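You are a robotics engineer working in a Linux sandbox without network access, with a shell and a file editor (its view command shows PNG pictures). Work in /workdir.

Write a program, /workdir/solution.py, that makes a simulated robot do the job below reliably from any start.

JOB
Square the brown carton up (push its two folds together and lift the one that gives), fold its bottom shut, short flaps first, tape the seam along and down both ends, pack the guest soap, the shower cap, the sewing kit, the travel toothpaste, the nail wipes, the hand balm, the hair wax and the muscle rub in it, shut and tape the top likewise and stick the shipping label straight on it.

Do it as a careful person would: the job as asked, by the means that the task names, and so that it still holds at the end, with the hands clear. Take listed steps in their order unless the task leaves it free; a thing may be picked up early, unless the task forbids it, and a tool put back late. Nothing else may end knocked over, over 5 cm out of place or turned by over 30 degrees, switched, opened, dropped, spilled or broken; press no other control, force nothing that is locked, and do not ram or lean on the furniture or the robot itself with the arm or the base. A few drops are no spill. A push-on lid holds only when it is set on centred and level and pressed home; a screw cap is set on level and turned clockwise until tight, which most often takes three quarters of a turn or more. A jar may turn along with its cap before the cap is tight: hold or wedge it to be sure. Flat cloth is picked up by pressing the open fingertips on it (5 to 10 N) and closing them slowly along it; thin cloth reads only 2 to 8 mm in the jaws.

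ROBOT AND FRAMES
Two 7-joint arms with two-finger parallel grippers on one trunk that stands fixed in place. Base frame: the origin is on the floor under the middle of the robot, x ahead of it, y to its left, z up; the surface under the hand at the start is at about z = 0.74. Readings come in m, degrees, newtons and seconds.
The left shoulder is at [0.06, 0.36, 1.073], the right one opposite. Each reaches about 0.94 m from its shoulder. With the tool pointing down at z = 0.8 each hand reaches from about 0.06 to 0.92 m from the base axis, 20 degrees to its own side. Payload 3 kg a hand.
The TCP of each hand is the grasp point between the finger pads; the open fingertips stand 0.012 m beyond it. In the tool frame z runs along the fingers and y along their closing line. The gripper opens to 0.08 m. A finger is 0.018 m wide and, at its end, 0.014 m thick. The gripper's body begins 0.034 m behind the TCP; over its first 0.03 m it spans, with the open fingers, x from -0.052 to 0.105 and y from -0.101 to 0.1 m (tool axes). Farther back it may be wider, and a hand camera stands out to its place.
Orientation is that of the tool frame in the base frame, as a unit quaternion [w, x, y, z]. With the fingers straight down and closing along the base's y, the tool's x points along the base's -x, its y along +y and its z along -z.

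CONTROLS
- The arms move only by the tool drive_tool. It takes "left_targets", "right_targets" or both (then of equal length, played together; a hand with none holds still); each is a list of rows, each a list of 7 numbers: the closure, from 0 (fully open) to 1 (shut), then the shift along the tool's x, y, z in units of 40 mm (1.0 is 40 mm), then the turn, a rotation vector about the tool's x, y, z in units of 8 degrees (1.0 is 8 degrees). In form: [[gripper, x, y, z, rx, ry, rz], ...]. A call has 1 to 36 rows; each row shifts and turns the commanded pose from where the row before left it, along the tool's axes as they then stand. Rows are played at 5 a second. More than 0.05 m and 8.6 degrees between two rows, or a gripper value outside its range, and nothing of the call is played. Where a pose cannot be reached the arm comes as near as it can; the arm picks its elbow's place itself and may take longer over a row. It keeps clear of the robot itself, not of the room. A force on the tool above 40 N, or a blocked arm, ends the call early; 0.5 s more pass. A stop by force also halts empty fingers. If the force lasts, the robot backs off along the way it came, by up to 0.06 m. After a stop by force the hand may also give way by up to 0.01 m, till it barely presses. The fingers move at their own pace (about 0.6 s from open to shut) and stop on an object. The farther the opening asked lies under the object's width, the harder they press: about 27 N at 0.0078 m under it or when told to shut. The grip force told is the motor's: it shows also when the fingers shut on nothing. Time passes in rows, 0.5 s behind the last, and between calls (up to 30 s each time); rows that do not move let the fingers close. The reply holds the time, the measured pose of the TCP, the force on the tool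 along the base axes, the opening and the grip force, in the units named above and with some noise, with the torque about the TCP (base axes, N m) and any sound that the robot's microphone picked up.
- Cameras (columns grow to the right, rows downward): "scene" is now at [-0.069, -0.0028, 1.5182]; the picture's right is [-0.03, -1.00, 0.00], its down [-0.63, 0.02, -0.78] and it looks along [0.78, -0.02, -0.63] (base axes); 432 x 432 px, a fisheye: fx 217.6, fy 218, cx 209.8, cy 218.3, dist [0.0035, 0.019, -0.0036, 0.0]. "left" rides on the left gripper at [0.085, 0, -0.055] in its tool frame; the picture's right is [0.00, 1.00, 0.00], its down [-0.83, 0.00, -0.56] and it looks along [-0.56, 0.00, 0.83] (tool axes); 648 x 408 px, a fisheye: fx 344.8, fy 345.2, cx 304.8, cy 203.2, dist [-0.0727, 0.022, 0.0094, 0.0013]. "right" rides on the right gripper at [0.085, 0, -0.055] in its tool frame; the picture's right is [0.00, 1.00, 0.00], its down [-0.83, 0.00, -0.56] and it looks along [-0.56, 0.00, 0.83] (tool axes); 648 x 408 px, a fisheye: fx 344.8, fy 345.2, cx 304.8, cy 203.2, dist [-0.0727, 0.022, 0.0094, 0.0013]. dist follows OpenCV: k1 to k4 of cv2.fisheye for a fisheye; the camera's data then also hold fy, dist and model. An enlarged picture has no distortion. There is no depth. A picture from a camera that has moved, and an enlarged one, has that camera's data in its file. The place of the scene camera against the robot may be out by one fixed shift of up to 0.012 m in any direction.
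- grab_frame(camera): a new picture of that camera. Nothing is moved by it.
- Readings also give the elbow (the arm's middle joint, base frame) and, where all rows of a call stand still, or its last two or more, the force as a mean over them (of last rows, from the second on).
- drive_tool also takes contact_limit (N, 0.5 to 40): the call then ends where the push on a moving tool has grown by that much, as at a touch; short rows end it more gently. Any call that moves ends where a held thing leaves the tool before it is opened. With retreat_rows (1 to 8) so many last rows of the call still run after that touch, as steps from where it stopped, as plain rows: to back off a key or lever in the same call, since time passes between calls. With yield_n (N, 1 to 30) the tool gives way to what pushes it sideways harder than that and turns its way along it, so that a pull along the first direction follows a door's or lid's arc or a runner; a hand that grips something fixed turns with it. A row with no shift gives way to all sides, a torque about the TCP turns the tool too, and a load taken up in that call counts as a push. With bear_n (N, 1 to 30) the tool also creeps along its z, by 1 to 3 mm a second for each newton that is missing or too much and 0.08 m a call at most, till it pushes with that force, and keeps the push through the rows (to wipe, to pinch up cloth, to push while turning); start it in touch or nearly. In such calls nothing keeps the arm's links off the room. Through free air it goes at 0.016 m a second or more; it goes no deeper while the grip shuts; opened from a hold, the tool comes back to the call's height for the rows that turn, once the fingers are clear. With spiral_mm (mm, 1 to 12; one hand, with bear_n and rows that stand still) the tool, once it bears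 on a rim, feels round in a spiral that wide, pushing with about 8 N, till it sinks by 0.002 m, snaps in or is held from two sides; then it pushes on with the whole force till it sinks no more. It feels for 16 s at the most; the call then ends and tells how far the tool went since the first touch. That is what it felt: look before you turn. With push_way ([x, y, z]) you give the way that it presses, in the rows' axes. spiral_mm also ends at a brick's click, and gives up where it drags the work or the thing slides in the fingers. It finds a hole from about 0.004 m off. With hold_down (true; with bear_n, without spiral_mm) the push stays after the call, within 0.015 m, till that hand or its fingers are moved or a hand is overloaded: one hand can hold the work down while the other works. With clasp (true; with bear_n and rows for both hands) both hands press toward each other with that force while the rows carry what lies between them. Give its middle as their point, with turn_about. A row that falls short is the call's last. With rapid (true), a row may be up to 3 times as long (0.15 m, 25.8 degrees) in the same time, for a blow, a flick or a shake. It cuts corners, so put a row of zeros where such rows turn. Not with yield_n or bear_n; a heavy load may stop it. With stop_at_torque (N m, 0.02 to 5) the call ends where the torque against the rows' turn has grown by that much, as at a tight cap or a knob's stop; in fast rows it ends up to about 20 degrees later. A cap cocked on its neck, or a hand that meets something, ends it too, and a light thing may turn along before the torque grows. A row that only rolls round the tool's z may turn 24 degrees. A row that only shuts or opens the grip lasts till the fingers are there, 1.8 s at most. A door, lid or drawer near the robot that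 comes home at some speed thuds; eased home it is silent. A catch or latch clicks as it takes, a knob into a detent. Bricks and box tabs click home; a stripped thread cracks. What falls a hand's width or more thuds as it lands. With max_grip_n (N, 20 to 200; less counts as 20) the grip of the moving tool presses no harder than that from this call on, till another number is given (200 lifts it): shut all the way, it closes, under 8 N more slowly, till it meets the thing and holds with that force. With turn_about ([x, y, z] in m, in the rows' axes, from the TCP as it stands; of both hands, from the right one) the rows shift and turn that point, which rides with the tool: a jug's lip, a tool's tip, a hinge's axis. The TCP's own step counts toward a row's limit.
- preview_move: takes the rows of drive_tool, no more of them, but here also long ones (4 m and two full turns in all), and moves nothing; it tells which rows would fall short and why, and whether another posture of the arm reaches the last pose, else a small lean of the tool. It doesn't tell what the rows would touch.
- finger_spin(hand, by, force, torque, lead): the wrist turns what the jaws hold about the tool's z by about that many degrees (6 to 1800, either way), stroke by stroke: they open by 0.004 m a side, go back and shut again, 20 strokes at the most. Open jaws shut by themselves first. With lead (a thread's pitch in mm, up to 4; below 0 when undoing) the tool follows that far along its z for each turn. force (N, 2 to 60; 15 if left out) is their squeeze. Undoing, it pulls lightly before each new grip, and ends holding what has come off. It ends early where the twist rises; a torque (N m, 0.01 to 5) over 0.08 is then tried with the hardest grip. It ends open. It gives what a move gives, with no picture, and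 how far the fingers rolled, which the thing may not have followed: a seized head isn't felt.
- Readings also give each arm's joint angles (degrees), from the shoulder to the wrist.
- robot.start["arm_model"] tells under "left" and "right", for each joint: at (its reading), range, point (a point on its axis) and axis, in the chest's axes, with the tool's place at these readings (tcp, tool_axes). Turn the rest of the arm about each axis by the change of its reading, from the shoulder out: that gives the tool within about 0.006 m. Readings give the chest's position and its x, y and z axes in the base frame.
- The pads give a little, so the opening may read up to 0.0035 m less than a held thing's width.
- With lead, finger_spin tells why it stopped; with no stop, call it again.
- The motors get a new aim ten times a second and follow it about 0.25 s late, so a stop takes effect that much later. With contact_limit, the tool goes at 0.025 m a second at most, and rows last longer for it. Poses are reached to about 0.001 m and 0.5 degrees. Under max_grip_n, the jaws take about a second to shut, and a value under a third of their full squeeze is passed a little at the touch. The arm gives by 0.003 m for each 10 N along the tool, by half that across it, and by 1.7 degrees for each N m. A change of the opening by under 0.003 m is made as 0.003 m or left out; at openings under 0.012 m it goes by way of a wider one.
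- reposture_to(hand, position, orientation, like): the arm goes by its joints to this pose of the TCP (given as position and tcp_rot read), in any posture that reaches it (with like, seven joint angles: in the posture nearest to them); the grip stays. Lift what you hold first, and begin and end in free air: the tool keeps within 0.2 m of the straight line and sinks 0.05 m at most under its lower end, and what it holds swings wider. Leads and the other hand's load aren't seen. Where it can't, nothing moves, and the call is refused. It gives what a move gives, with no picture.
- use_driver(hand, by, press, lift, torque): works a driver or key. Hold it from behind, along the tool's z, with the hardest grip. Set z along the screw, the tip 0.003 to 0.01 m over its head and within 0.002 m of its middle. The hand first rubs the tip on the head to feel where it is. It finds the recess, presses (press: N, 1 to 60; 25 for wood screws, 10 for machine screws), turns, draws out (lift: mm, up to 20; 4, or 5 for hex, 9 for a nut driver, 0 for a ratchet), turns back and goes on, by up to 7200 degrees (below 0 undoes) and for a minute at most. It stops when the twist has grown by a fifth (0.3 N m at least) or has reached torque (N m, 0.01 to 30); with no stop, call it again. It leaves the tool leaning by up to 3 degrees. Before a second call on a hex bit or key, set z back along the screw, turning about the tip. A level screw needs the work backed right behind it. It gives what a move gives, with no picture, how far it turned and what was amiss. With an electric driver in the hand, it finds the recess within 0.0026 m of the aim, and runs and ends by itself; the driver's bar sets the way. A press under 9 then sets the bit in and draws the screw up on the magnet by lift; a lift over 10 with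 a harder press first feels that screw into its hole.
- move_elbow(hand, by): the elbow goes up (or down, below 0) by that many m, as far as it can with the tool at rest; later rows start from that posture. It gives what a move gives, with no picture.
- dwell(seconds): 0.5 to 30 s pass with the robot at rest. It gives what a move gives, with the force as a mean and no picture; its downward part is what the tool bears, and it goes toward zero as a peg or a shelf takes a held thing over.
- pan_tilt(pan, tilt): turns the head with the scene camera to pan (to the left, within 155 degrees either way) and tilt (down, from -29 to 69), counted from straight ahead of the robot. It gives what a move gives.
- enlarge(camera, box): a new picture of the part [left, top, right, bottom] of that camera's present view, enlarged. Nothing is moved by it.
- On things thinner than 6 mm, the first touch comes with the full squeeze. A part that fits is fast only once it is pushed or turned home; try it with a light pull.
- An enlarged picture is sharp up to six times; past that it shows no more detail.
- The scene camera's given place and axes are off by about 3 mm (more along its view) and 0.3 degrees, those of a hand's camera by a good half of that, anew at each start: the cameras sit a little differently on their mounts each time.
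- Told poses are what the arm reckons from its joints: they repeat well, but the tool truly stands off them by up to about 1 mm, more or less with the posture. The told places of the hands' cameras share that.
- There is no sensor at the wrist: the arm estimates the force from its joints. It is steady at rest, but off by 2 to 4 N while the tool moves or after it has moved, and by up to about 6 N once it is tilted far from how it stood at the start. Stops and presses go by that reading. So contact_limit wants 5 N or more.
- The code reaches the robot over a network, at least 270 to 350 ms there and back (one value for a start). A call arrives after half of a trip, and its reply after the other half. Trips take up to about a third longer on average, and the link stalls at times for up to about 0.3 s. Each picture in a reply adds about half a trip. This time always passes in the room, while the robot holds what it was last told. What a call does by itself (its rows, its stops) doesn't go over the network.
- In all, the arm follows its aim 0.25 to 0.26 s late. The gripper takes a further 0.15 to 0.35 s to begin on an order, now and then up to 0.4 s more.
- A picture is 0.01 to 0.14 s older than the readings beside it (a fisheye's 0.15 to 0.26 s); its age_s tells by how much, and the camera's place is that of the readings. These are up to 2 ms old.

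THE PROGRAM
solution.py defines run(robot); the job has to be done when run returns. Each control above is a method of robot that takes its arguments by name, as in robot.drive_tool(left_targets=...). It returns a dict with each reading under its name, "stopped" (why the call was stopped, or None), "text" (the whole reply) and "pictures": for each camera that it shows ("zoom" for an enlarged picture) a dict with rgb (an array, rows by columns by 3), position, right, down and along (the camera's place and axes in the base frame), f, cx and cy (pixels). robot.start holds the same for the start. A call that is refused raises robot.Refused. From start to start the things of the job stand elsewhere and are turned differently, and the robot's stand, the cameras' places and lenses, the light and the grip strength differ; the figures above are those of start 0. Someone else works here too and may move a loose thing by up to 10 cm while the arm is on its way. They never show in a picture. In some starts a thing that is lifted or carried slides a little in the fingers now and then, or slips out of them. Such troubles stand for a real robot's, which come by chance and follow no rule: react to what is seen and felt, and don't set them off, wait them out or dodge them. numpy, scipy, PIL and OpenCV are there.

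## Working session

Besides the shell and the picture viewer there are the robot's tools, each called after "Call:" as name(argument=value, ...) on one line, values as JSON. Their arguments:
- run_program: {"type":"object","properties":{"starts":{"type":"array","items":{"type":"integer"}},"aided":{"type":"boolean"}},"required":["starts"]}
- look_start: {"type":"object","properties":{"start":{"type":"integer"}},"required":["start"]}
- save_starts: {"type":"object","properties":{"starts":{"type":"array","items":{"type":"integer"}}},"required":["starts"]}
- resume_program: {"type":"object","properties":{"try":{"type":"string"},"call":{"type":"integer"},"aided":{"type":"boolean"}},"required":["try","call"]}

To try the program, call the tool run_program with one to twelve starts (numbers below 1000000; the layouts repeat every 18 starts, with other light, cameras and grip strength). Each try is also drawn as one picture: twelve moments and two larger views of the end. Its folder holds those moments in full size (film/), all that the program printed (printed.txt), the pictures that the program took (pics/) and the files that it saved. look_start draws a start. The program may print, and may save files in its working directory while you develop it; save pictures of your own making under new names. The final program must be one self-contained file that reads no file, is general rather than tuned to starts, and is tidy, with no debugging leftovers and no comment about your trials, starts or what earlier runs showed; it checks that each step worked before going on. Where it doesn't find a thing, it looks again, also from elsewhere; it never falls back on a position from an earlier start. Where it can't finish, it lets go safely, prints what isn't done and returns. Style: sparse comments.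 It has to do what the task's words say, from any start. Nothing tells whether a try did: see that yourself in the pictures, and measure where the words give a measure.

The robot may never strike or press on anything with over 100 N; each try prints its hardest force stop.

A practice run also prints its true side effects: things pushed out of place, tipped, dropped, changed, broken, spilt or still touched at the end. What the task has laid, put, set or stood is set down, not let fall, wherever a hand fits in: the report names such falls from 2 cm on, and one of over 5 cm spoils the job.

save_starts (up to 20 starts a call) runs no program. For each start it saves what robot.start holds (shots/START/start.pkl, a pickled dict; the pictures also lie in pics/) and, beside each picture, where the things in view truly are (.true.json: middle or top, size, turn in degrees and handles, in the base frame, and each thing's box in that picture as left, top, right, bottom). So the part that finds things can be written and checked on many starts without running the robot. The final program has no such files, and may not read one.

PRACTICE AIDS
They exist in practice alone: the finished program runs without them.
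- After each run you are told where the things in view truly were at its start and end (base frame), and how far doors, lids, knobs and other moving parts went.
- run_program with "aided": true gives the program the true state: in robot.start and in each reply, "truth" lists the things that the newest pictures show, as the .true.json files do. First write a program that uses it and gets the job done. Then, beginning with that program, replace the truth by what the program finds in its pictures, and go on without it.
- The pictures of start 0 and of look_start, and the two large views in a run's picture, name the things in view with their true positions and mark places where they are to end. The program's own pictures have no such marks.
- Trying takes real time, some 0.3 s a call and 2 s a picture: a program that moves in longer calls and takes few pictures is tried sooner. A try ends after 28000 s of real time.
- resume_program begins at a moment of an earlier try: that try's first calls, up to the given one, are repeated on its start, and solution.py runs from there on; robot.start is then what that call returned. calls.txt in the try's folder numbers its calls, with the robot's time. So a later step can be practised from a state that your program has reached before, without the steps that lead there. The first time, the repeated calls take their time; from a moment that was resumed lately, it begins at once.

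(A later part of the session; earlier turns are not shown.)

```bash
cd /workdir; cat src/b_shapes.py src/c_see.py src/d_find.py
```

```text
# ---------------------------------------------------------------- shapes, each a list of convex parts

GUN_RED = [block((-.153, -.023), (-.027, -.008), (.016, .044)), drum(.034, .009, .037, [.053])]
GUN = GUN_RED + [drum(.034, .009, .054, (0, .058)), block((-.03, .154), (-.063, -.01), (0, .055))]
LABEL = [block((-LABEL_LONG / 2, LABEL_LONG / 2), (-LABEL_WIDE / 2, LABEL_WIDE / 2), [LABEL_HEIGHT])]
FEEDER = LABEL + [block((-.03, .08), (-.058, .058), (0, LABEL_HEIGHT))]


def tube_shape(angle):
    """The carton on its side, from flat (0) to square (90), about the middle of the wall that it lies on."""
    low = [(y, z) for y in (LONG / 2 + .001, -LONG / 2 - .001) for z in (.001, .009)]
    high = [(y - WIDE * cos(angle), z + WIDE * sin(angle)) for y, z in low]
    return [np.array([[x, y, z] for x in (-TALL, TALL) for y, z in low + high])]


def carton_shape(height, flaps):
    """The upright carton about its middle; the flaps (near, far, left, right) count inward from upright."""
    parts = [block((-END, END), (-FLANK, FLANK), (-height, LONG_CREASE))]
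    for heading, angle in zip((180, 0, 90, -90), flaps):
        out, half, crease = (LONG / 2, WIDE / 2, SHORT_CREASE) if heading % 180 == 0 else (WIDE / 2, LONG / 2, LONG_CREASE)
        hinge = turn('z', heading) @ shift(out + CARD / 2, 0, crease) @ turn('y', -angle)
        parts.append(apply(hinge, block((-CARD / 2, CARD / 2), (-half, half), (0, FLAP))))
    return parts


def hand_points(opening):
    across = np.linspace(-.101, .101, 15)
    fingers = [[x, side * (opening / 2 + y), z] for side in (-1, 1) for x in (-.009, 0, .009)
               for y, z in ((0, TIP), (.007, TIP), (.014, TIP), (.014, -.004), (.02, -.018), (.025, -.03))]
    return np.vstack([fingers, block((-.02, 0, .02), across, [-.034]), block((-.03, .03), across, (-.06, -.1)),
                      block([-.052], (-.016, 0, .016), (-.04, -.06, -.082)),
                      block((.073, .09, .107), (-.014, 0, .014), (-.045, -.08)), drum(0, 0, .046, (-.11, -.15, -.2))])


@dataclass(eq=False)
class Good:
    name: str
    size: tuple
    round: bool
    pose: np.ndarray

    def shape(self, pose=None):
        a, b, height = self.size
        part = drum(0, 0, a / 2, (0, height)) if self.round else block((-a / 2, a / 2), (-b / 2, b / 2), (0, height))
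        return [apply(self.pose if pose is None else pose, part)]


# ---------------------------------------------------------------- pictures

def fill(image, corners, value=1):
    cv2.fillConvexPoly(image, cv2.convexHull(np.int32(corners * 8)), value, shift=3)


def disc(width):
    return cv2.getStructuringElement(cv2.MORPH_ELLIPSE, (width, width))


class View:
    """A hand camera's picture, freed of its distortion, its colours measured against the bare table's."""
    FOCAL, WIDTH, HEIGHT = 320., 900, 520

    def __init__(self, picture, pose, opening):
        self.position = np.array(picture['position'])
        self.axes = np.array([picture['right'], picture['down'], picture['along']])
        x, y = np.meshgrid((np.arange(self.WIDTH) - self.WIDTH / 2) / self.FOCAL,
                           (np.arange(self.HEIGHT) - self.HEIGHT / 2) / self.FOCAL)
        radius = np.hypot(x, y) + 1e-9
        angle = np.arctan(radius)
        scale = angle * np.polyval([*picture['dist'][::-1], 1], angle ** 2) / radius
        u = np.float32(picture['cx'] + picture['f'] * x * scale)
        v = np.float32(picture['cy'] + picture['fy'] * y * scale)
        rows, columns = picture['rgb'].shape[:2]
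        own = [np.array([[x, side * (opening / 2 + y), z] for x in (-.01, .01) for y, z in
                         ((-.002, .013), (.015, .013), (-.002, -.01), (.029, -.034), (.006, -.034))])
               for side in (-1, 1)] + [block((0, .022), (-.1, .1), [-.034])]
        self.seen = (u > 0) & (v > 0) & (u < columns - 1) & (v < rows - 1) & ~self.mask(placed(pose, own))
        self.weight = np.float32(self.seen * np.cos(angle) ** 3)
        self.measure_colours(cv2.remap(picture['rgb'], u, v, cv2.INTER_LINEAR))

    def measure_colours(self, rgb):
        g = np.log(cv2.GaussianBlur(np.float32(rgb), (0, 0), .7) + 12)
        tones = np.dstack([g[..., 0] - g[..., 2], 1.5 * g[..., 1] - .75 * (g[..., 0] + g[..., 2]), g.mean(2)])
        blue = self.seen & (tones[..., 0] < -.08) & (abs(tones[..., 1]) < .18) & (tones[..., 2] > 3.9)
        table = np.median(tones[blue], 0) if blue.any() else np.float32([-.2, 0, 4.8])

        def smooth(layer):
            small = cv2.resize(layer, None, fx=1 / 6, fy=1 / 6, interpolation=cv2.INTER_AREA)
            return cv2.resize(cv2.GaussianBlur(small, (0, 0), 4), (self.WIDTH, self.HEIGHT))

        def near(off, tolerance):
            return self.seen & (np.hypot(off[..., 0], off[..., 1]) < tolerance) & (abs(off[..., 2] + .2) < .6)

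        def against(bare):
            bare = cv2.erode(np.float32(bare), disc(5))
            return tones - (smooth(tones * bare[..., None]) + .002 * table) / (smooth(bare)[..., None] + .002)

        edges = np.linalg.norm(cv2.morphologyEx(cv2.GaussianBlur(tones, (0, 0), 1.2), cv2.MORPH_GRADIENT, disc(3)), axis=2)
        even = near(tones - table, .3) & (edges < .015 + 2 * np.median(edges[self.seen]))
        _, patches = cv2.connectedComponents(cv2.erode(np.uint8(even), disc(3)))
        areas = np.bincount(patches[blue & (patches > 0)], minlength=patches.max() + 1)
        warm, green, self.light = against(near(against(areas[patches] > .15 * areas.max()), .08)).transpose(2, 0, 1)
        odd = np.hypot(warm, green) + np.interp(self.light, (-2, -.8, -.7, 0, 1), (1, -.1, -.1, 0, .3))
        self.thing = cv2.morphologyEx(np.float32(np.clip(odd / .06 - 2, -1, 1)), cv2.MORPH_CLOSE, disc(3))
        self.hue = np.degrees(np.arctan2(green, warm - .22))
        self.strength = np.hypot(green, warm - .22)

    def coloured(self, hue, strength, light=(-3, 1), tolerance=16):
        lit = (self.light > light[0]) & (self.light < light[1])
        return (abs(wrap(self.hue - hue)) < tolerance) & (self.strength > strength) & lit

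    def white(self):
        pale = np.uint8((self.thing > 0) & (self.strength < .3) & (self.light > -.05))
        return cv2.morphologyEx(pale, cv2.MORPH_CLOSE, disc(15)) > 0

    def project(self, points):
        d = (points - self.position) @ self.axes.T
        return d[..., :2] / np.maximum(d[..., 2:], .01) * self.FOCAL + (self.WIDTH / 2, self.HEIGHT / 2)

    def mask(self, parts, margin=0):
        out = np.zeros((self.HEIGHT, self.WIDTH), np.uint8)
        for part in parts:
            fill(out, self.project(part))
        return cv2.dilate(out, disc(2 * margin + 1)) > 0

    def sample(self, layer, points):
        uv = np.float32(self.project(points))
        return cv2.remap(np.float32(layer * self.seen), uv[..., 0], uv[..., 1], cv2.INTER_LINEAR)


class Evidence:
    """For each pixel of some views, from -1 to 1, whether it shows the thing that is looked for."""

    def __init__(self, views, layer):
        self.views = views
        self.layers = [np.float32(layer(view) * view.weight) for view in views]

    def covered(self, parts):
        total = 0.
        for view, layer in zip(self.views, self.layers):
            outlines = [view.project(part) for part in parts]
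            corners = np.vstack(outlines)
            low, high = (np.int32(np.clip(c, 0, (view.WIDTH, view.HEIGHT))) for c in (corners.min(0), corners.max(0) + 2))
            if (high > low).all():
                mask = np.zeros((high - low)[::-1], np.uint8)
                for outline in outlines:
                    fill(mask, outline - low)
                total += cv2.mean(layer[low[1]:high[1], low[0]:high[0]], mask)[0] * cv2.countNonZero(mask)
        return total

    def agreement(self, parts):
        masks = [view.mask(parts) for view in self.views]
        area = sum(view.weight[mask].sum() for view, mask in zip(self.views, masks))
        return sum(layer[mask].sum() for layer, mask in zip(self.layers, masks)) / (area + 20)

    def explains(self, parts):
        share = self.covered(parts) / (sum(layer[layer > 0].sum() for layer in self.layers) + 20)
        self.debug = self.agreement(parts), share
        return self.agreement(parts) > .45 and share > .5

    def fit(self, shape, starts, steps, halvings=5):
        """The numbers, from the best of the starts on, for which the shape covers the most evidence."""
        best = np.array(max(starts, key=lambda p: self.covered(shape(*p))), float)
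        score = self.covered(shape(*best))
        for level in range(halvings + 1):
            for _ in range(15):
                before = best
                for step in np.diag(steps) / 2 ** level:
                    for trial in (best + step, best - step):
                        if (value := self.covered(shape(*trial))) > score:
                            best, score = trial, value
                            break
                if best is before:
                    break
                while (value := self.covered(shape(*(trial := 2 * best - before)))) > score:
                    before, best, score = best, trial, value
        return best

    def locate(self, parts, x, y, yaws, step=.008):
        """Where a rigid thing stands on the table, and how well the pictures bear that out."""
        pose = flat(*self.fit(lambda *p: placed(flat(*p), parts), [(x, y, yaw) for yaw in yaws], (step, step, 6)))
        return pose, self.agreement(placed(pose, parts))


class Plan:
    """A grid over the table, seen from above."""
    CELL, CORNER, SIZE = .0025, np.array([.35, -.9]), (320, 640)
    POINTS = np.dstack([*(np.indices(SIZE) * CELL + CORNER[:, None, None]), np.full(SIZE, TABLE)])

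    @classmethod
    def of(cls, views, layer, height=0.):
        return np.array([view.sample(layer(view), cls.POINTS + (0, 0, height)) for view in views])

    @classmethod
    def peak(cls, grid, width):
        smooth = cv2.GaussianBlur(np.float32(grid), (0, 0), width / cls.CELL / 3)
        return (*cls.POINTS[np.unravel_index(smooth.argmax(), cls.SIZE)][:2], smooth.max())

    @classmethod
    def around(cls, x, y, radius):
        return np.linalg.norm(cls.POINTS[..., :2] - (x, y), axis=2) < radius

    @classmethod
    def heights(cls, parts):
        grid = np.zeros(cls.SIZE, np.float32)
        for part in sorted(parts, key=lambda p: p[:, 2].max()):
            fill(grid, (part[:, 1::-1] - cls.CORNER[::-1]) / cls.CELL, float(part[:, 2].max() - TABLE))
        return grid

    @classmethod
    def at(cls, grid, points):
        index = np.clip(np.rint((points[..., :2] - cls.CORNER) / cls.CELL), 0, np.array(cls.SIZE) - 1).astype(int)
        return grid[index[..., 0], index[..., 1]]

    @classmethod
    def depth(cls, region):
        return cv2.distanceTransform(np.uint8(region), cv2.DIST_L2, 5) * cls.CELL

    @classmethod
    def grown(cls, grid, by):
        return cv2.dilate(np.float32(grid), disc(2 * round(by / cls.CELL) + 1))


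# ---------------------------------------------------------------- finding things

def find_table(views):
    bare = cv2.erode(np.uint8((Plan.of(views, lambda v: v.thing) < -.5).any(0)), disc(5))
    _, labels, stats, _ = cv2.connectedComponentsWithStats(bare)
    if len(stats) < 2:
        raise Trouble('the table is not in view')
    large = np.flatnonzero(stats[1:, cv2.CC_STAT_AREA] > .15 * stats[1:, cv2.CC_STAT_AREA].max()) + 1
    table = np.zeros(Plan.SIZE, np.uint8)
    fill(table, cv2.boxPoints(cv2.minAreaRect(cv2.findNonZero(np.uint8(np.isin(labels, large))))))
    return cv2.dilate(table, disc(5)) > 0


def over(view, region):
    """The pixels whose rays meet the table's plane within a region of the plan."""
    x, y = np.meshgrid(np.arange(view.WIDTH) - view.WIDTH / 2, np.arange(view.HEIGHT) - view.HEIGHT / 2)
    rays = np.dstack([x, y, np.full(x.shape, view.FOCAL)]) @ view.axes
    reach = (TABLE - view.position[2]) / np.minimum(rays[..., 2:], -1e-3)
    return Plan.at(region, view.position + rays * reach) > 0


def card_evidence(views, table, others):
    def layer(view):
        card = view.coloured(CARD_HUE, .3)
        return np.where(card, over(view, table) & ~view.mask(others), np.minimum(view.thing, -.2))
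    return Evidence(views, layer)


def find_gun(views, table, expected=None):
    def red(view):
        return view.coloured(GUN_HUE, .6)
    x, y, _ = Plan.peak(Plan.of(views, red, .053).sum(0) * table, .07)
    starts = [(*apply(flat(x, y, yaw), (-.034, -.009, 0))[:2], yaw) for yaw in range(-180, 180, 10)]
    if expected is not None:
        starts.append((*expected[:2, 3], yaw_of(expected)))
    evidence = Evidence(views, lambda v: 2. * red(v) - 1)
    pose = flat(*evidence.fit(lambda *p: placed(flat(*p), GUN_RED), starts, (.004, .004, 3)))
    return pose if evidence.agreement(placed(pose, GUN_RED)) > .5 else None


def narrow(region, width):
    """The parts of a region of the plan that are nowhere as wide as that."""
    wide = cv2.morphologyEx(np.uint8(region), cv2.MORPH_OPEN, disc(round(width / Plan.CELL)))
    return region & (Plan.grown(wide, .005) == 0)


def find_label(views, table, expected=None):
    white = cv2.morphologyEx(Plan.of(views, View.white, LABEL_HEIGHT).max(0), cv2.MORPH_CLOSE, disc(9)) > .5
    dark = Plan.of(views, lambda v: (v.light < -.45) & (v.strength < .3), LABEL_HEIGHT).max(0)
    inner = Plan.depth(narrow(white, .095) & table) > .025
    x, y, _ = Plan.peak(inner * cv2.GaussianBlur(dark, (0, 0), 15), .06)
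    if expected is not None:
        x, y = expected[:2, 3]
    pose, fit = Evidence(views, lambda v: 2. * v.white() - 1).locate(LABEL, x, y, range(-75, 90, 15))
    return flat(*pose[:2, 3], wrap(yaw_of(pose), 180)) if fit > .35 else None


def find_stuck_label(views, place):
    """How far the label is turned from the place where it should stick, if it is there."""
    def shape(x, y, yaw):
        return placed(place @ flat(x, y, yaw, -LABEL_HEIGHT), LABEL)
    evidence = Evidence(views, lambda v: 2. * v.white() - 1)
    best = evidence.fit(shape, [(0, 0, 0)], (.008, .008, 6))
    return best[2] if evidence.agreement(shape(*best)) > .2 else None


def find_tube(views, table, others):
    """The pose of the carton that lies on its side, and the angle between its walls."""
    evidence = card_evidence(views, table, others)
    x, y, _ = Plan.peak(Plan.of(views, lambda v: v.coloured(CARD_HUE, .3)).sum(0) * table, .25)
    starts = [(x, y + WIDE / 2 * cos(angle), yaw, angle) for yaw in range(-30, 31, 10) for angle in (1, 30, 55, 80)]

    def shape(x, y, yaw, angle):
        return placed(flat(x, y, yaw), tube_shape(max(angle, 0)))
    *pose, angle = best = evidence.fit(shape, starts, (.02, .02, 6, 8), 6)
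    return (flat(*pose), max(angle, 0)) if evidence.explains(shape(*best)) else None


def find_carton(views, table, others, height, expected, guesses):
    """The pose of the middle of the upright carton, and the angles of its upper flaps, from some guesses at these."""
    evidence = card_evidence(views, table, others)
    x, y, _ = Plan.peak(Plan.of(views, lambda v: v.coloured(CARD_HUE, .3), height).prod(0) * table, .2)
    starts = [(*expected[:2, 3], yaw_of(expected))] + [(x, y, yaw_of(expected) + yaw) for yaw in range(-90, 90, 15)]

    def shape(x, y, yaw, *flaps):
        return placed(flat(x, y, yaw, TABLE + height), carton_shape(height, np.clip(flaps, -100, 90)))

    def refined(flaps):
        pose = evidence.fit(lambda *p: shape(*p, *flaps), starts, (.008, .008, 4), 3)
        return evidence.fit(shape, [(*pose, *flaps)], (.004, .004, 2, 16, 16, 16, 16), 4)
    best = max(map(refined, guesses), key=lambda p: evidence.covered(shape(*p)))
    if not evidence.explains(shape(*best)):
        return None
    return flat(*best[:3], TABLE + height), np.clip(best[3:], -100, 90)


def find_clutter(views, table, known):
    """Heights for whatever else hides the table: the wider, the taller it is taken to be."""
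    bare = (Plan.of(views, lambda v: v.thing) < -.5).any(0) | (Plan.grown(Plan.heights(known), .015) > 0)
    return 3 * np.maximum(Plan.depth(~bare) - .008, 0) * table


def good_evidence(views, table, others):
    return Evidence(views, lambda v: np.where(over(v, table) & ~v.mask(others), v.thing, np.minimum(v.thing, 0)))


def find_goods(views, table, others, names, unmarked=None):
    """Each good by its colour among the small things on the table, then its place by its outline.

    `unmarked` gives, for a good that may have toppled, the region where any small thing left over counts as that good."""
    free = {view: ~view.mask(others, 4) for view in views}
    solid = Plan.of(views, lambda v: v.thing * free[v], .018)
    small = narrow((solid.min(0) > -.3) & (solid.max(0) > .3) & (Plan.depth(table) > .012), .08)
    small = cv2.morphologyEx(np.uint8(small), cv2.MORPH_OPEN, disc(7))
    looks = Plan.of(views, free.get, .018).sum(0) + .5
    tinted = {name: Plan.of(views, lambda v: v.coloured(*colour, 8) & free[v], size[2] - .006).sum(0) / looks
              for name, (size, *colour) in GOODS.items() if name in names}
    order = sorted(tinted, key=lambda name: -Plan.peak(tinted[name] * small, .05)[2])
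    evidence, goods = good_evidence(views, table, others), {}
    for name, signs in [(name, tinted[name]) for name in order] + list((unmarked or {}).items()):
        size = GOODS[name][0]
        good = Good(name, size, size[0] == size[1], np.eye(4))
        for _ in range(3):
            x, y, amount = Plan.peak(signs * small, .05)
            if name in goods or amount < .015:
                break
            x, y, _ = Plan.peak(small * Plan.around(x, y, .04), .05)
            small *= ~Plan.around(x, y, size[0] / 2 + .006)
            _, good.fit = evidence.locate(good.shape(), x, y, range(0, 180, 15), .004)
            if good.fit > .45:
                goods[name], good.pose = good, flat(x, y, 0)
    goods = [goods[name] for name in GOODS if name in goods]
    rough = {good: [apply(good.pose, drum(0, 0, .012, (0, .02)))] for good in goods}
    for _ in range(2):
        for good in goods:
            evidence = good_evidence(views, table, others + [p for g in goods if g is not good for p in rough[g]])
            good.pose, _ = evidence.locate(good.shape(np.eye(4)), *good.pose[:2, 3], range(0, 180, 15))
            rough[good] = good.shape()
    return goods
```

```bash
cd /workdir; cat src/e_arms.py src/f_plan.py src/g_poses.py
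```

```text
# ---------------------------------------------------------------- moving

def heading_of(T):
    return np.degrees(np.arctan2(-T[..., 1, 0] - T[..., 0, 1], T[..., 1, 1] - T[..., 0, 0]))


def from_shoulder(hand, point):
    return point - (.06, .36 * SIDE[hand], 1.073)


def twist(hand, T):
    """How far the wrist is rolled from the middle of its range."""
    out = from_shoulder(hand, T[..., :3, 3])
    return wrap(heading_of(T) - np.degrees(np.arctan2(out[..., 1], out[..., 0])) + 45 * SIDE[hand])


def reachable(hand, T, limit=.708):
    wrist = from_shoulder(hand, T[..., :3, 3] - .2104 * T[..., :3, 2])
    along = (wrist * T[..., :3, 2]).sum(-1)
    across = np.sqrt((wrist ** 2).sum(-1) - along ** 2)
    cramped = (across < .31) & (np.hypot(along, across) < .62)
    return (np.hypot(along, across - .088) < limit) & (abs(twist(hand, T)) < 155) & ~cramped


def sweep(hand, A, B, count=5):
    """Poses from A to B, with the wrist rolling the way round that it can."""
    by = wrap(heading_of(B) - heading_of(A))
    if max(A[2, 2], B[2, 2]) < -.6:
        by += 360 * round((twist(hand, B) - twist(hand, A) - by) / 360)
    return [blend(A, B @ turn('z', by), share) @ turn('z', -by * share) for share in np.linspace(0, 1, count)]


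class Arms:
    def __init__(self, robot):
        self.robot, self.now, self.sounds = robot, robot.start, []
        self.aim = {hand: self.pose(hand) for hand in SIDE}
        self.opening = {hand: self.width(hand) for hand in SIDE}

    def pose(self, hand):
        T = shift(self.now[hand + '_position'])
        T[:3, :3] = Rotation.from_quat(np.roll(self.now[hand + '_tcp_rot'], -1)).as_matrix()
        return T

    def width(self, hand):
        return self.now[hand + '_width']

    def squeeze(self):
        """The force with which the hands press what lies between them."""
        return (self.now['left_force'][1] - self.now['right_force'][1]) / 2

    def heard(self):
        """The sounds since this was last asked."""
        sounds, self.sounds = self.sounds, []
        return sounds

    def view(self, hand):
        return View(self.robot.grab_frame(camera=hand)['pictures'][hand], self.pose(hand), self.width(hand))

    def sync(self, *hands, share=1.):
        """Takes the measured poses for the commanded ones, or in part, to follow their slow drift."""
        for hand in hands:
            self.aim[hand] = blend(self.aim[hand], self.pose(hand), share)

    def row(self, hand, T):
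        step, self.aim[hand] = inverse(self.aim[hand]) @ T, T
        return [float(v) for v in (np.clip(1 - self.opening[hand] / .08, 0, 1), *step[:3, 3] / .04, *np.degrees(rotvec(step)) / 8)]

    def go(self, left=None, right=None, speed=.22, spin=40., rest=0, **options):
        """Drives the hands, in step, through a pose or a list of poses each."""
        paths = {hand: [self.aim[hand], *np.reshape(path, (-1, 4, 4))]
                 for hand, path in zip(SIDE, (left, right)) if path is not None}
        legs = max(map(len, paths.values())) - 1
        paths = {hand: path + path[-1:] * (legs + 2 - len(path)) for hand, path in paths.items()}
        rows = [5 * max(max(np.divide(apart(*path[i:i + 2]), (speed, spin))) for path in paths.values()) for i in range(legs)]
        marks = np.cumsum([0] + [n + 1e-9 if n < 2 else np.ceil(n) for n in rows])
        steps = np.interp(np.linspace(0, marks[-1], int(np.ceil(marks[-1])) + 1)[1:], marks, range(legs + 1))
        steps = [*steps] + [legs] * rest
        for first in range(0, len(steps), 36):
            targets = {hand + '_targets': [self.row(hand, blend(*path[int(s):int(s) + 2], s % 1)) for s in steps[first:first + 36]]
                       for hand, path in paths.items()}
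            self.now = self.robot.drive_tool(**targets, **options)
            self.sounds += re.findall(r'\w+', ' '.join(re.findall(r'^heard:(.*)', self.now['text'], re.M)))
            if self.now['stopped']:
                self.sync(*paths)
                raise Trouble(self.now['stopped'])
            if 'out of reach' in self.now['text']:
                self.sync(*paths)
        if any((np.array(apart(self.aim[hand], path[-1])) > (.006, 4)).any() for hand, path in paths.items()):
            raise Trouble('a pose is out of reach')

    def travel(self, height, speed=.22, **goals):
        """Up to a height, across and down to the goals, all of it in free air."""
        def lifted(T):
            return raised(T, max(0, height - T[2, 3]))
        self.go(**{hand: sweep(hand, lifted(self.aim[hand]), lifted(goal)) + [goal] for hand, goal in goals.items()},
                speed=speed, rest=1)
        self.sync(*goals, share=.3)

    def move_by(self, speed=.15, **shifts):
        self.go(**{hand: shift(by) @ self.aim[hand] for hand, by in shifts.items()}, speed=speed)

    def jaws(self, hand, opening):
        self.opening[hand] = opening
        self.go(**{hand: self.aim[hand]}, rest=3)
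        return self.width(hand)

    def wound(self, hand):
        return abs(self.now[hand + '_joint angles'][2])

    def unwind(self, hand):
        """Turns the upper arm back to its middle while the tool keeps its pose, if there is a way."""
        q, T = self.now[hand + '_joint angles'], self.aim[hand]
        try:
            self.now = self.robot.reposture_to(
                hand=hand, position=T[:3, 3].tolist(), like=[q[0] + q[2], -15, 0, q[3], 0, q[5], q[6]],
                orientation=np.roll(Rotation.from_matrix(T[:3, :3]).as_quat(), 1).tolist())
        except self.robot.Refused:
            return
        if self.now['stopped']:
            self.sync(hand)


# ---------------------------------------------------------------- choosing grips and places

@dataclass
class Grip:
    hand: str
    pose: np.ndarray  # of the tool, in the good's frame
    width: float
    opening: float
    cost: float


class Obstacles:
    def __init__(self, heights):
        self.heights = heights
        self.tight, self.roomy = Plan.grown(heights, .003), Plan.grown(heights, .01)

    def cost(self, hand, poses, opening, limit=.708):
        """For each pose of the tool: 0 where the hand has room, 1 where it has little, else infinite."""
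        cost = np.full(len(poses), np.inf)
        fine = reachable(hand, poses, limit) & reachable(hand, raised(poses, .18), limit)
        points = hand_points(opening) @ poses[fine, :3, :3].transpose(0, 2, 1) + poses[fine, None, :3, 3]
        tight, roomy = ((points[..., 2] - TABLE - Plan.at(grid, points)).min(1) > .002 for grid in (self.tight, self.roomy))
        cost[fine] = np.where(roomy, 0, np.where(tight, 1, np.inf))
        return cost


def grips(good, obstacles, packing, limit=.708):
    """The ways to take a good where it stands, the best first. For packing it is taken across, and nearly from above."""
    length, width, height = good.size
    steepest = (15 if good.round else 25) if packing else 45
    ways = [(heading, width, 0) for heading in range(0, 360, 15 if good.round else 180)]
    if not good.round and not packing and length < .072:
        ways += [(90, length, 1), (270, length, 1)]
    level = min(max(height + .002, .026) if packing else height - .002, .032)
    found = []
    for hand in SIDE:
        for heading, across, penalty in ways:
            most = .004 if good.round else (length + width - across) / 2 - .012
            offsets = [BERTHS[good.name][2]] if packing else np.linspace(-most, most, 5)
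            tries = [(lean, offset) for lean in range(-steepest, steepest + 1, 5) for offset in offsets]
            poses = np.array([turn('z', heading) @ tool((-offset, 0, level), 0, lean) for lean, offset in tries])
            for slack in (.024, .012):
                opening = min(across + slack, .08)
                costs = obstacles.cost(hand, good.pose @ poses, opening, limit) + abs(twist(hand, good.pose @ poses)) / 300
                costs += [abs(lean) / 30 + abs(offset) * 40 - 60 * (opening - across) + penalty for lean, offset in tries]
                best = costs.argmin()
                if costs[best] < np.inf:
                    far_side = SIDE[hand] * good.pose[1, 3] < -.02
                    found.append(Grip(hand, poses[best], across, opening, costs[best] + far_side))
    return sorted(found, key=lambda grip: grip.cost)


def free_place(good, grip, now, later, allowed):
    """The best place within `allowed` to which this grip can bring the good now, and from which it can be packed later."""
    length, width, height = good.size
    cells = Plan.POINTS[::5, ::5][allowed[::5, ::5]]
    places = np.repeat([turn('z', yaw) for yaw in range(0, 360, 30)], len(cells), 0)
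    places[:, :3, 3] = np.tile(cells, (12, 1))
    foot = drum(0, 0, width / 2, [0]) if good.round else block(np.linspace(-.5, .5, 7) * length, (-width / 2, width / 2), [0])
    foot = foot @ places[:, :3, :3].transpose(0, 2, 1) + places[:, None, :3, 3]
    gap = Plan.at(Plan.depth(now.heights < .002), foot).min(1)
    fine = Plan.at(allowed, foot).all(1) & (gap > .012)
    places, gap = places[fine], gap[fine]
    cost = now.cost(grip.hand, places @ grip.pose, grip.opening) + np.interp(gap, (.012, .036, .1), (2, 0, .6))
    cost += np.min([later.cost(grip.hand, places @ tool((0, 0, height - .002), heading), width + .024)
                    for heading in range(0, 360, 90 if good.round else 180)], 0)
    cost += abs(twist(grip.hand, places @ grip.pose) - twist(grip.hand, good.pose @ grip.pose)) / 400
    cost += np.linalg.norm(places[:, :2, 3] - good.pose[:2, 3], axis=1)
    return (cost.min(), places[cost.argmin()]) if len(cost) else (np.inf, None)


def pull(good, obstacles):
    """A hand, its shut fingertips' pose on the good's top, and the poses through which they draw it within reach."""
    hand = 'left' if good.pose[1, 3] > 0 else 'right'
    out = from_shoulder(hand, good.pose[:3, 3])
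    outward = np.degrees(np.arctan2(out[1], out[0]))
    middle = good.pose[:3, 3] + (0, 0, good.size[2])
    presses = np.array([fingertip(middle - short * np.array([*way(outward), 0]), outward + 180 + aside, -lean, 1)
                        for short in (0, .004, .008) for lean in (30, 35, 40, 45) for aside in (0, -15, 15)])
    fine = obstacles.cost(hand, presses, 0, .712) < np.inf
    if not fine.any():
        return None
    press = inverse(good.pose) @ presses[fine.argmax()]
    for distance in (.04, .06, .08, .1):
        for aside in (0, -30, 30, -60, 60):
            for spin in [0] if good.round else (0, -20, 20, -40, 40):
                end = shift(*-distance * way(outward + aside), 0) @ good.pose @ turn('z', spin)
                path = np.array([blend(good.pose, end, share) for share in np.linspace(0, 1, 6)])
                clear = not any(Plan.at(obstacles.heights, good.shape(pose)[0]).any() for pose in path[1:])
                if clear and (obstacles.cost(hand, path @ press, 0, .712) < np.inf).all():
                    if grips(Good(good.name, good.size, good.round, end), obstacles, False, .698):
                        return hand, press, path


# ---------------------------------------------------------------- where the hands go, in the carton's frames

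def way(degrees):
    return np.array([cos(degrees), sin(degrees)])


def at_folds(left, right, left_lean, right_lean):
    """A fingertip of each hand at (y, z) on the lying carton, the cameras facing each other."""
    return {'left': fingertip((0, *left), 90, -left_lean, -1), 'right': fingertip((0, *right), -90, right_lean, -1)}


def squeezing(angle, squeeze):
    """The left fold held down and the right one lifted, both pushed together."""
    left = LONG / 2 + .002 - squeeze + CARD * sin(angle) * (angle > 30), np.interp(angle, (15, 35), (.0036, .0061))
    right = -LONG / 2 - WIDE * cos(angle) + squeeze, WIDE * sin(angle) - .004
    return at_folds(left, right, 10, np.interp(angle, (10, 40), (8, 0)))


def bending(angle, wall=None, gap=0.):
    """The tube bent to an angle; it rolls up on its right lower edge, so that its right wall stands at `wall`."""
    wall = np.interp(angle, (0, 35, 50, 60, 90, 120, 150), (0, 35, 48, 52, 65, 82, 100)) if wall is None else wall
    foot = np.array([-LONG / 2 + np.interp(angle, (35, 90, 150), (0, -.02, 0)), CARD])
    up, out, lean = way(180 - wall), CARD * way(90 - wall) + (gap, 0), .4 * max(0, angle - 70)
    left = foot + LONG * way(angle - wall) + .01 * up + out
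    right = foot + WIDE * up - out - .007 * way(180 - max(wall, 90 - lean))
    return at_folds(left, right, max(10, wall - 28), -lean)


def clasping(frame, half):
    return both(lambda side: frame @ fingertip((0, side * half, 0), 90 * side, -80, -1))


def on_flap(angle, along, off, out=WIDE / 2, crease=LONG_CREASE):
    """The point (outward, up) that lies `along` a flap from its crease and `off` its outer face."""
    return (out + CARD / 2, crease) + along * way(90 + angle) + (off + CARD / 2) * way(angle)


def on_short_flap(angle, along, off):
    return on_flap(angle, along, off, LONG / 2, SHORT_CREASE)


def tucking_across(side, angle, gap=0.):
    """The back of a wide open finger on a short flap, while the seam runs from left to right."""
    out, z = on_short_flap(angle, .035, gap)
    return turn('z', -90) @ fingertip((0, side * (out + .053), z))


def tucking(side, angle, gap=0.):
    """A finger of the open left hand on the near short flap, the shut right hand on the far one."""
    thick, aside = (.013, .0465) if side > 0 else (.026, 0)
    out, z = on_short_flap(angle, .05, gap + thick / 2 * abs(cos(angle)) + .003 * sin(angle))
    return fingertip((-side * (out + aside), 0, z), 90 * side, -20)


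def on_long_flap(side, angle, along, lean, gap=0., face=1, x=0.):
    """Fingertips on the outer (1) or inner (-1) face of a long flap."""
    out, z = on_flap(angle, along, face * (CARD / 2 + gap + HALF_FINGER * abs(cos(angle + lean))) - CARD / 2)
    return fingertip((x, side * out, z), -90 * side, lean)


def folding(side, angle, gap=0.):
    return on_long_flap(side, angle, .05, np.interp(angle, (0, 90), (45, 30)), gap)


def splaying(side, angle, gap=0.):
    return on_long_flap(side, angle, .045, 15, gap, -1)


def shoving(side, angle, gap=0., x=0.):
    """Fingers that slant by 45 degrees: their backs lift a splayed long flap by its edge, then their tips fold it."""
    if angle >= -45:
        return on_long_flap(side, angle, np.interp(angle, (-45, 20), (.06, .048)), 45, gap, x=x)
    out, z = on_flap(angle, FLAP, 0) - .015 * way(45) - (HALF_FINGER + gap) * way(135)
    return fingertip((x, side * out, z), -90 * side, 45)


def palming(gap):
    """The left hand's body across both short flaps, its shut fingers between them."""
    return tool((0, .042, SHORT_CREASE + CARD / 2 + gap), -90, -5) @ shift(0, 0, .034)


def straddling(gap, angle=90):
    """The left hand's fingers on either side of the seam at its near end, the outer one on the left flap."""
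    out, z = on_flap(angle, .048, gap)
    return fingertip((-.097, out - .029, z), 0, 20, -1)


def steadying(gap):
    return fingertip((0, .06, TOP + gap), -90, 40, -1)


# Leant and skewed, so that the handle's tail lies against the hand's camera and the gun cannot twist in the jaws.
GUN_GRIP = tool((-.044, -.0175, .027), 0, 25) @ turn('z', -16)
ROLLER = inverse(GUN_GRIP) @ shift(.1415, -.0505, .025)
ROLLER_RADIUS = .012
BOTTOM_TAIL, TOP_TAIL = .056, .048
LABEL_PLACE = shift(0, -.036, TOP)


def rolling(x, z, tilt):
    """The gun's roller across the seam at (x, z), the gun nose down and tilted toward the robot."""
    return shift(x, 0, z) @ turn('y', 90 - tilt) @ turn('x', 90)


def pinching(back):
    """Fingers above and below the label's overhang, in the feeder's frame."""
    return tool((-.031, 0, LABEL_HEIGHT + .001), 0, 56, 90) @ shift(0, 0, -.0195 - back)


def laying(slope, x, z):
    return LABEL_PLACE @ tool((x, 0, z), 0, 90 - slope, 90)


def pinning(x, y, gap):
    return LABEL_PLACE @ fingertip((x, y, gap), -90, 45, -1)
```

```bash
cd /workdir; cat dev/trace.py dev/dbg.py dev/t8.py dev/dry.py dev/notes.sh
```

```text
import traceback
_Job, _run, _explains = Job, run, Evidence.explains
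STOP_AFTER = None
def _e(P, t, dy=0, per=360):
    if P is None or t is None: return 'none'
    c = t.get('centre') or t['top']
    return f"({(P[0,3]-c[0])*1e3:.1f} {(P[1,3]-c[1])*1e3:.1f} {wrap(yaw_of(P)-t['yaw']-dy,per):.1f})"
class Stop(BaseException): pass
def _wrap(name, after=None):
    f = getattr(_Job, name)
    def g(s, *a, **k):
        r = s.arms.robot
        if after is None: r.say('==', name, *[x.name for x in a if hasattr(x, 'name')], f't={r.t}')
        try: out = f(s, *a, **k)
        except Trouble as e:
            if not getattr(e, 'told', 0): r.say('TROUBLE in', name, e); e.told = 1
            raise
        if after: after(s, r, *a)
        if name == STOP_AFTER: raise Stop
        return out
    g.__name__ = name; g.__doc__ = f.__doc__; setattr(_Job, name, g)
def _goods(s, r, *a): r.say('goods', ' '.join(g.name[-4:] + _e(g.pose, r.truth.get(g.name), 0, .01 if g.round else 180) + f'{g.fit:.1f}' for g in s.goods))
def _survey(s, r): r.say('survey gun', _e(s.gun, r.truth.get('red tape gun')), 'label', _e(s.label, r.truth.get('shipping label'), 90), 'flat', _e(s.tube, r.truth.get('brown carton'), 90), round(s.angle), 'spot', s.spot[:2, 3])
def _tube(s, r): r.say('tube', s.tube[:2, 3], round(yaw_of(s.tube), 1), _e(s.tube, r.fresh.get('brown carton'), 90), round(s.angle), 'true', [v['now'] for k, v in r.fresh.items() if k.endswith(('left wall', 'right wall'))])
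def _carton(s, r, *a):
    t = r.truth.get('brown carton'); e = ''
    if t:
        b = r.truth.get('brown carton back wall'); c = (np.array(t['centre']) + b['centre']) / 2 if b else t['centre']
        e = _e(s.carton, dict(centre=list(c), yaw=t['yaw']), 0, 180) + f" z={c[2]:.3f}"
    end = 'top' if s.height == TOP else 'bottom'
    r.say('carton', s.carton[:2, 3], round(yaw_of(s.carton), 1), e, s.flaps.round(), 'true', {k.split()[2][0]: round(v['now']) for k, v in r.fresh.items() if k.endswith(end + ' flap')})
def _approach(s, r, g, h, p, o): r.say('at', g.name, h, 'lean', round(np.degrees(np.arccos(min(1, -p[2, 2])))), _e(g.pose, r.truth.get(g.name), 0, .01 if g.round else 180))
def _gun(s, r): r.say('gun', _e(s.gun, r.fresh.get('red tape gun')))
for _n, _a in dict(see_goods=_goods, survey=_survey, look_at_tube=_tube, look_at_carton=_carton, approach=_approach, take_gun=_gun).items(): _wrap(_n, _a)
for _n in 'let_go look_again make_room slide_flat bend_open stand_up fold_short_bottom straighten fold_long_bottom shut_bottom turn_over splay pack put_in push_carton fold_short_top shut_top tape stick_label'.split(): _wrap(_n)
def run(robot):
    r = Spy(robot)
    def explains(s, parts):
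        ok = _explains(s, parts)
        if min(s.debug) < .7: r.say('explains', np.round(s.debug, 2), ok)
        return ok
    Evidence.explains = explains
    try: _run(r)
    except Stop: pass
    except Exception: r.say('CRASH', traceback.format_exc()[-700:])
    r.say('END t=', r.t)
import pickle, time, os, sys, glob, shutil
np.set_printoptions(precision=4, suppress=True, linewidth=200)
REPLAY = None
class Spy:
    """development wrapper: logs every call, keeps the truth, replays an earlier try's replies"""
    def __init__(s, robot):
        s._r = robot; s.start = robot.start; s.Refused = robot.Refused; s.n = 0; s.truth = {}; s.fresh = {}; s.log = open('log.txt', 'w'); s.t0 = time.time(); s.t = 0
        s.old, s.upto = (glob.glob(f'/workdir/runs/{REPLAY[0]}*')[0], REPLAY[1]) if REPLAY else (None, 0)
        os.makedirs('p', exist_ok=True); s.rec = open('rec.pkl', 'wb'); s.past = []
        if s.old:
            with open(s.old + '/rec.pkl', 'rb') as f:
                s.past = [pickle.load(f) for _ in range(s.upto + 1)]
            s.start = s._full(s.past[0][2])
        s._keep('start', {}, s.start, s.past[0][2] if s.old else None); s._take(s.start)
    def _full(s, o):
        o = dict(o)
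        if o.get('pictures'):
            o['pictures'] = {c: dict(p, rgb=cv2.imread(glob.glob(p['rgb'])[0])[..., ::-1].copy()) for c, p in o['pictures'].items()}
        return o
    def _keep(s, name, kw, o, thin=None):
        if thin is None:
            thin = dict(o)
            if o.get('pictures'):
                thin['pictures'] = {}
                for c, p in o['pictures'].items():
                    cv2.imwrite(f'p/{s.n:03d}_{c}.png', p['rgb'][..., ::-1], [cv2.IMWRITE_PNG_COMPRESSION, 1])
                    thin['pictures'][c] = dict(p, rgb=s._home() + f'/p/{s.n:03d}_{c}.png')
        pickle.dump((name, kw, thin), s.rec); s.rec.flush()
    def _home(s):
        return os.getcwd()
    def _take(s, o):
        t = o.get('truth')
        if t:
            s.fresh = {x['name']: x for x in (t['things'] if isinstance(t, dict) else t)}
            s.truth.update(s.fresh)
    def __getattr__(s, name):
        f = getattr(s._r, name)
        def call(**kw):
            s.n += 1
            if s.n <= s.upto:
                name0, kw0, thin = s.past[s.n]; o = s._full(thin)
                if name0 != name: raise RuntimeError(f'replay mismatch at {s.n}: {name0} vs {name}')
                if repr(kw0) != repr(kw): s.say('REPLAY DIFFERS at', s.n)
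                s._keep(name0, kw0, o, thin)
            else:
                o = f(**kw); s._keep(name, kw, o)
            if o.get('pictures'): s._take(o)
            s.t = o.get('t', s.t)
            line = f"#{s.n} t={s.t} {name} " + ' '.join(f"{k}={len(v) if 'targets' in k else v}" for k, v in kw.items())
            if 'left_position' in o:
                for h in ('left', 'right'):
                    w_, x_, y_, z_ = o[h+'_tcp_rot']; Z = Rotation.from_quat([x_, y_, z_, w_]).as_matrix()[:, 2]
                    line += f"\n    {h[0]} p={o[h+'_position']} z={np.round(Z,2).tolist()} F={o[h+'_force']} M={o[h+'_ft_torque']} w={o[h+'_width']} g={o[h+'_gripper_force']} q={o[h+'_joint angles']}"
                known = ('stops so far', 't:', 'left_', 'right_', 'chest', 'head', 'left joints', 'right joints')
                extra = [l for l in o['text'].split('\n') if not l.startswith(known)]
                if extra or o['stopped']: line += f"\n    !! " + ' | '.join(extra)
            s.log.write(line + '\n'); s.log.flush()
            return o
        return call
    def say(s, *a):
        s.log.write('>> ' + ' '.join(str(x) for x in a) + '\n'); s.log.flush()
    def parts(s):
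        short = lambda k: k.replace('brown carton ', '').replace(' flap', '').replace('bottom', 'B').replace('top', 'T')
        s.say({short(k): v['now'] for k, v in s.fresh.items() if 'now' in v}, {k[-6:]: (v.get('centre'), v.get('yaw'), v.get('tilt')) for k, v in s.fresh.items() if k in ('brown carton',)})
# regression of the finders on the recorded pictures of some runs; prints only the worst
from t2 import *
def sets(C):
    ns=[n for n,(k,kw,o) in enumerate(C) if k=='grab_frame']
    return [n for n in ns if n+1 in ns and n+3 in ns and n+4 in ns and n+2 not in ns and (n==2 or abs(C[n-1][2].get('left_position',[0,0,0])[2]-1.11)<.004 and C[n-1][2]['left_position'][1]>.2)], [n for n in ns if n-1 not in ns and n+1 not in ns]
R={}
def note(kind,run,n,P,t,dy=0,per=360,fit=1):
    R.setdefault(kind,[]).append((round(float(np.linalg.norm(P[:2,3]-t['centre'][:2]))*1e3,1) if P is not None else 999,round(abs(float(wrap(yaw_of(P)-t['yaw']-dy,per))),1) if P is not None else 999,round(float(fit),2),run,n,t['name']))
for run in sys.argv[1:]:
    over_,single=sets(calls(run)); A=alltruth(run); table=None
    for n in over_:
        V=views(run,(n,n+1,n+3,n+4)); T={}; [T.update(v.truth) for v in V]
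        if table is None:
            table=find_table(V); gun,lab=find_gun(V,table),find_label(V,table)
            if 'red tape gun' in T: note('gun',run,n,gun,T['red tape gun'])
            note('label',run,n,lab,T['shipping label'],90)
        others=placed(gun,GUN)+placed(lab,FEEDER); t=find_tube(V,table,others) if T.get('brown carton',{'centre':[0,0,0]})['centre'][2]<.76 else None
        if t: others+=placed(t[0],tube_shape(t[1] if t[1]>6 else 0))
        else: others+=placed(flat(.645,0,0,TABLE+TOP),carton_shape(TOP,(0,0,-75,-75)))
        names=[k for k in GOODS if k in T and not(abs(T[k]['centre'][0]-.645)<.11 and abs(T[k]['centre'][1])<.075 and not t)]
        G={g.name:g for g in find_goods(V,table,others,names)}
        for k in names: note('goods',run,n,G[k].pose if k in G else None,T[k],0,.01 if GOODS[k][0][0]==.04 else 180,G[k].fit if k in G else 0)
    for n in single:
        V=views(run,[n])
        if not V: continue
        v=V[0]; near=lambda k,d: k in v.truth and np.linalg.norm(v.T[:2,3]-v.truth[k]['centre'][:2])<d
        if near('shipping label',.1) and v.truth['shipping label']['centre'][2]<.817: note('label near',run,n,find_label(V,table,lab),v.truth['shipping label'],90)
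        elif near('red tape gun',.13) and v.truth['red tape gun']['centre'][2]<.78: note('gun near',run,n,find_gun(V,table,gun),v.truth['red tape gun'])
        else:
            G=[Good(k,s[0],s[0][0]==s[0][1],flat(*v.truth[k]['centre'][:2],v.truth[k]['yaw'])) for k,s in GOODS.items() if k in v.truth]
            for g in G:
                if near(g.name,.03):
                    ev=good_evidence(V,table,placed(gun,GUN)+[p for h in G if h is not g for p in h.shape()])
                    P,fit=ev.locate(g.shape(np.eye(4)),*(g.pose[:2,3]+.002),[yaw_of(g.pose)+2],.004); note('good near',run,n,P,v.truth[g.name],0,.01 if g.round else 180,fit)
for k,v in R.items():
    print(k,len(v),'mean',np.round(np.mean([x[:3] for x in v],0),2))
    for i,s in ((0,-1),(1,-1),(2,1)):
        if i<2 or 'good' in k: print('    ',sorted(v,key=lambda x:s*x[i])[:3])
# dry run without pictures: exact arms, truth for vision; reports reach, clearances and the swept map
import sys; sys.path.insert(0,'/workdir/dev')
from t2 import *
import layouts, copy, json
def world(n):
    run=[r for r in RUNS if int(r.split(':')[1])%18==n]
    T=layouts.truth(n)
    if run: T={**alltruth(run[0]),**T}
    if 'brown carton' not in T: T['brown carton']={'centre':[.70,-.11,.742],'yaw':-90}
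    if 'red tape gun' not in T: T['red tape gun']={'centre':[.72,-.339,.76],'yaw':3}
    return T
class Fake:
    class Refused(Exception): pass
    def __init__(s):
        s.T={'left':tool((.53,.2,1.07)),'right':tool((.55,-.2,1.07))}; s.w={'left':.08,'right':.08}; s.t=0; s.job=None; s.stage=''; s.n=0
        s.start=s.reply(); s.issues={}; s.swept=np.full(Plan.SIZE,9.,np.float32); s.hold={}
    def reply(s):
        o={'stopped':None,'text':'heard: rip snap'}
        for h in SIDE:
            o[h+'_position']=s.T[h][:3,3].copy(); o[h+'_tcp_rot']=np.roll(Rotation.from_matrix(s.T[h][:3,:3]).as_quat(),1); o[h+'_width']=s.w[h]; o[h+'_joint angles']=[0]*7; o[h+'_force']=[0,8*SIDE[h],0]
        return o
    def flag(s,what,val,worse=min):
        k=(s.stage,what); s.issues[k]=worse(s.issues.get(k,val),val)
    def check(s,h):
        T=s.T[h]; wrist=from_shoulder(h,T[:3,3]-.2104*T[:3,2]); al=wrist@T[:3,2]; r=np.hypot(al,np.sqrt(wrist@wrist-al**2)-.088)
        if r>.7125: s.flag(h+' reach',round(r,3),max)
        if T[2,2]<-.6 and abs(twist(h,T))>165 and s.stage in('make_room','pack'): s.flag(h+' twist',round(abs(twist(h,T))),max)
        P=apply(T,hand_points(s.w[h])); j=s.job
        if s.hold.get(h)=='gun': P=np.vstack([P]+placed(T@inverse(GUN_GRIP),[GUN[0],GUN[2],block((.12,.154),(-.063,-.02),(0,.055))]))
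        if s.stage not in('make_room','pack','survey','stick_label'):
            idx=np.clip(np.rint((P[:,:2]-Plan.CORNER)/Plan.CELL),0,np.array(Plan.SIZE)-1).astype(int); np.minimum.at(s.swept,(idx[:,0],idx[:,1]),P[:,2]-TABLE)
        if j.table is None: return
        things={'goods':j.loose(getattr(j,'taking',None)),'table':[]}
        if s.stage!='stick_label' or h=='left': things['feeder']=placed(j.label,FEEDER)
        if not getattr(j,'gunning',False) or h=='left': things['gun']=placed(j.gun,[GUN[0],GUN[2],GUN[3]])
        if s.stage in('make_room','pack') and not getattr(j,'inside',False): things['card']=j.card()
        for k,parts in things.items():
            key=(k,np.vstack(parts).round(4).tobytes() if parts else 0)
            if key not in s.cache: s.cache[key]=Plan.heights(parts)
            H=Plan.at(s.cache[key],P); m=(H>0)|(k=='table')
            if m.any():
                c=(P[:,2]-TABLE-H)[m].min()
                if c<(.003 if k!='table' else 0) and not getattr(j,'sliding',0): s.flag(h+' '+k,(round(c*1e3),*P[m][(P[:,2]-H)[m].argmin()].round(3).tolist()))
    cache={}
    def drive_tool(s,**k):
        s.n+=1; n=max(len(k.get(h+'_targets',[])) for h in SIDE); s.t+=n/5+.85; assert n<=36
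        for i in range(n):
            for h in SIDE:
                if h+'_targets' in k:
                    r=k[h+'_targets'][i]; D=shift(np.array(r[1:4])*.04); D[:3,:3]=Rotation.from_rotvec(np.radians(np.array(r[4:])*8)).as_matrix()
                    d,a=apart(np.eye(4),D)
                    if d>.05 or a>8.6: s.flag('ROW',(round(d,3),round(a,1)),max)
                    s.T[h]=s.T[h]@D; s.w[h]=max(.08*(1-r[0]),s.grip if r[0]==1 else 0); s.check(h)
        return s.reply()
    grip=0
    def reposture_to(s,hand,position,orientation,like):
        s.T[hand]=shift(position); s.T[hand][:3,:3]=Rotation.from_quat(np.roll(orientation,-1)).as_matrix(); s.check(hand); s.t+=6; return s.reply()
def dry(n,jitter=0,verbose=False):
    W=world(n); rb=Fake(); rng=np.random.default_rng(jitter); moves=[]
    P=lambda t,dy=0: flat(*t['centre'][:2],t['yaw']+dy)
    class J(Job):
        def survey(s):
            next(s.overviews()); front=.568 if n in(9,11) else .52
            X,Y=Plan.POINTS[...,0],Plan.POINTS[...,1]; left,right=json.load(open('/workdir/dev/tables.json')).get(str(n),[0,0,.55,-.75])[2:]
            s.table=(X>front)&(X<1.12)&(Y<left)&(Y>right); s.gun=P(W['red tape gun']); s.label=P(W['shipping label'],90); s.tube=P(W['brown carton'],90)
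            s.goods=[Good(k,v[0],v[0][0]==v[0][1],P(W[k])) for k,v in GOODS.items()]
            if jitter:
                for g,p in zip(s.goods,rng.permutation([g.pose for g in s.goods])): g.pose=p@turn('z',rng.uniform(0,360))
            s.clutter=np.float32(3*np.maximum(X-.95,0)*(Y<.08)*(Y>-.2))
            s.choose_spot() if hasattr(s,'choose_spot') else None
            x=max(.645,front+.1); s.spot=s.spot if s.spot is not None else flat(x,max(0,s.gun[1,3]+.34),-400*(x-.645))
        def look_at_tube(s): next(s.close_views()); s.tube,s.angle=s.flat_spot(),(80 if s.bent else 0)
        def slide_flat(s): s.sliding=1; super().slide_flat(); s.sliding=0
        bent=False
        def bend_open(s): super().bend_open(); s.bent=True
        def look_at_carton(s,e,f): next(s.close_views()); s.carton,s.flaps=e,np.array(f,float)
        def approach(s,g,h,p,o):
            s.taking=g; s.cur=g
            if o==0: rb.grip=0; moves.append('PULL'+h[0]+g.name[-4:])
            super().approach(g,h,p,o)
        def take(s,g,grip): rb.grip=grip.width; moves.append(f"{'P' if s.carton is not None and getattr(s,'packing',0) else 'S'}{grip.hand[0]}:{g.name.split()[-1][:4]}{np.degrees(np.arccos(min(1,-grip.pose[2,2]))):.0f}"); super().take(g,grip); s.inside=getattr(s,'packing',0)
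        def put_in(s,g,grip): s.packing=1; super().put_in(g,grip); s.packing=0; s.inside=False
        def release(s,*a): super().release(*a); s.taking=None; rb.grip=0
        def take_gun(s): s.gunning=True; rb.grip=.027; super().take_gun(); rb.hold['right']='gun'
        def put_gun_back(s): rb.hold['right']=None; super().put_gun_back(); s.gunning=False; rb.grip=0
    job=J(rb); rb.job=job; job.arms.view=lambda h:None
    class E:
        def locate(s,parts,x,y,yaws,step): return job.cur.pose.copy(),1
    G=vars(sys.modules["t2"]); G['good_evidence']=lambda *a:E(); G['find_gun']=lambda *a:job.gun; G['find_label']=lambda *a:job.label; G['find_goods']=lambda *a:[]; G['find_stuck_label']=lambda *a:0
    pose0=job.arms.pose
    def pose(h):
        T=pose0(h)
        if sys._getframe(1).f_code.co_name=='bear':
            f=sys._getframe(1).f_locals; T=shift(f['normal']*f['preload'])@T
        return T
    job.arms.pose=pose; t0=time.time(); res='ok'
    for name in STEPS[:2] if jitter else STEPS:
        rb.stage=name; t=rb.t
        try: getattr(job,name)()
        except Trouble as e: res=f'{name}: {e}'; break
        if verbose: print(name,round(rb.t-t))
        if name=='make_room': snapshot=[g.shape()[0] for g in job.goods]; rb.snapshot=snapshot
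    if jitter and res=='ok':
        job.carton=raised(job.spot,TOP); job.height=TOP; job.flaps=np.array([0,0,-78,-78]); rb.stage='pack'
        try: job.pack()
        except Trouble as e: res=f'pack: {e}'
    print(n,res,f't={rb.t:.0f} calls={rb.n} cpu={time.time()-t0:.0f}',' '.join(moves),{' '.join(k):(float(v) if np.isscalar(v) else v) for k,v in rb.issues.items()})
    return rb
STEPS='survey make_room square_up stand_up fold_short_bottom straighten fold_long_bottom shut_bottom turn_over splay pack fold_short_top shut_top stick_label'.split()
if __name__=='__main__':
    for a in sys.argv[1:]:
        rb=dry(*map(int,a.split(':')),verbose=len(sys.argv)==2)
#!/bin/bash
# notes.sh run-prefix [grep pattern] : the traced remarks of runs
for d in /workdir/runs/$1*; do echo "--- $(basename $d)"; awk '/^#/{n=$1} /^>>/{sub(/^>> /,""); print n,$0} /^    !!/{if ($0 !~ /!! heard: (rip|snap|, )*$/) print n,substr($0,5,230)} /^(Traceback|  File|    [a-z]{3}|[A-Z])/{print}' $d/log.txt | grep -E "${2:-.}" | sed "s/'//g"; done
```

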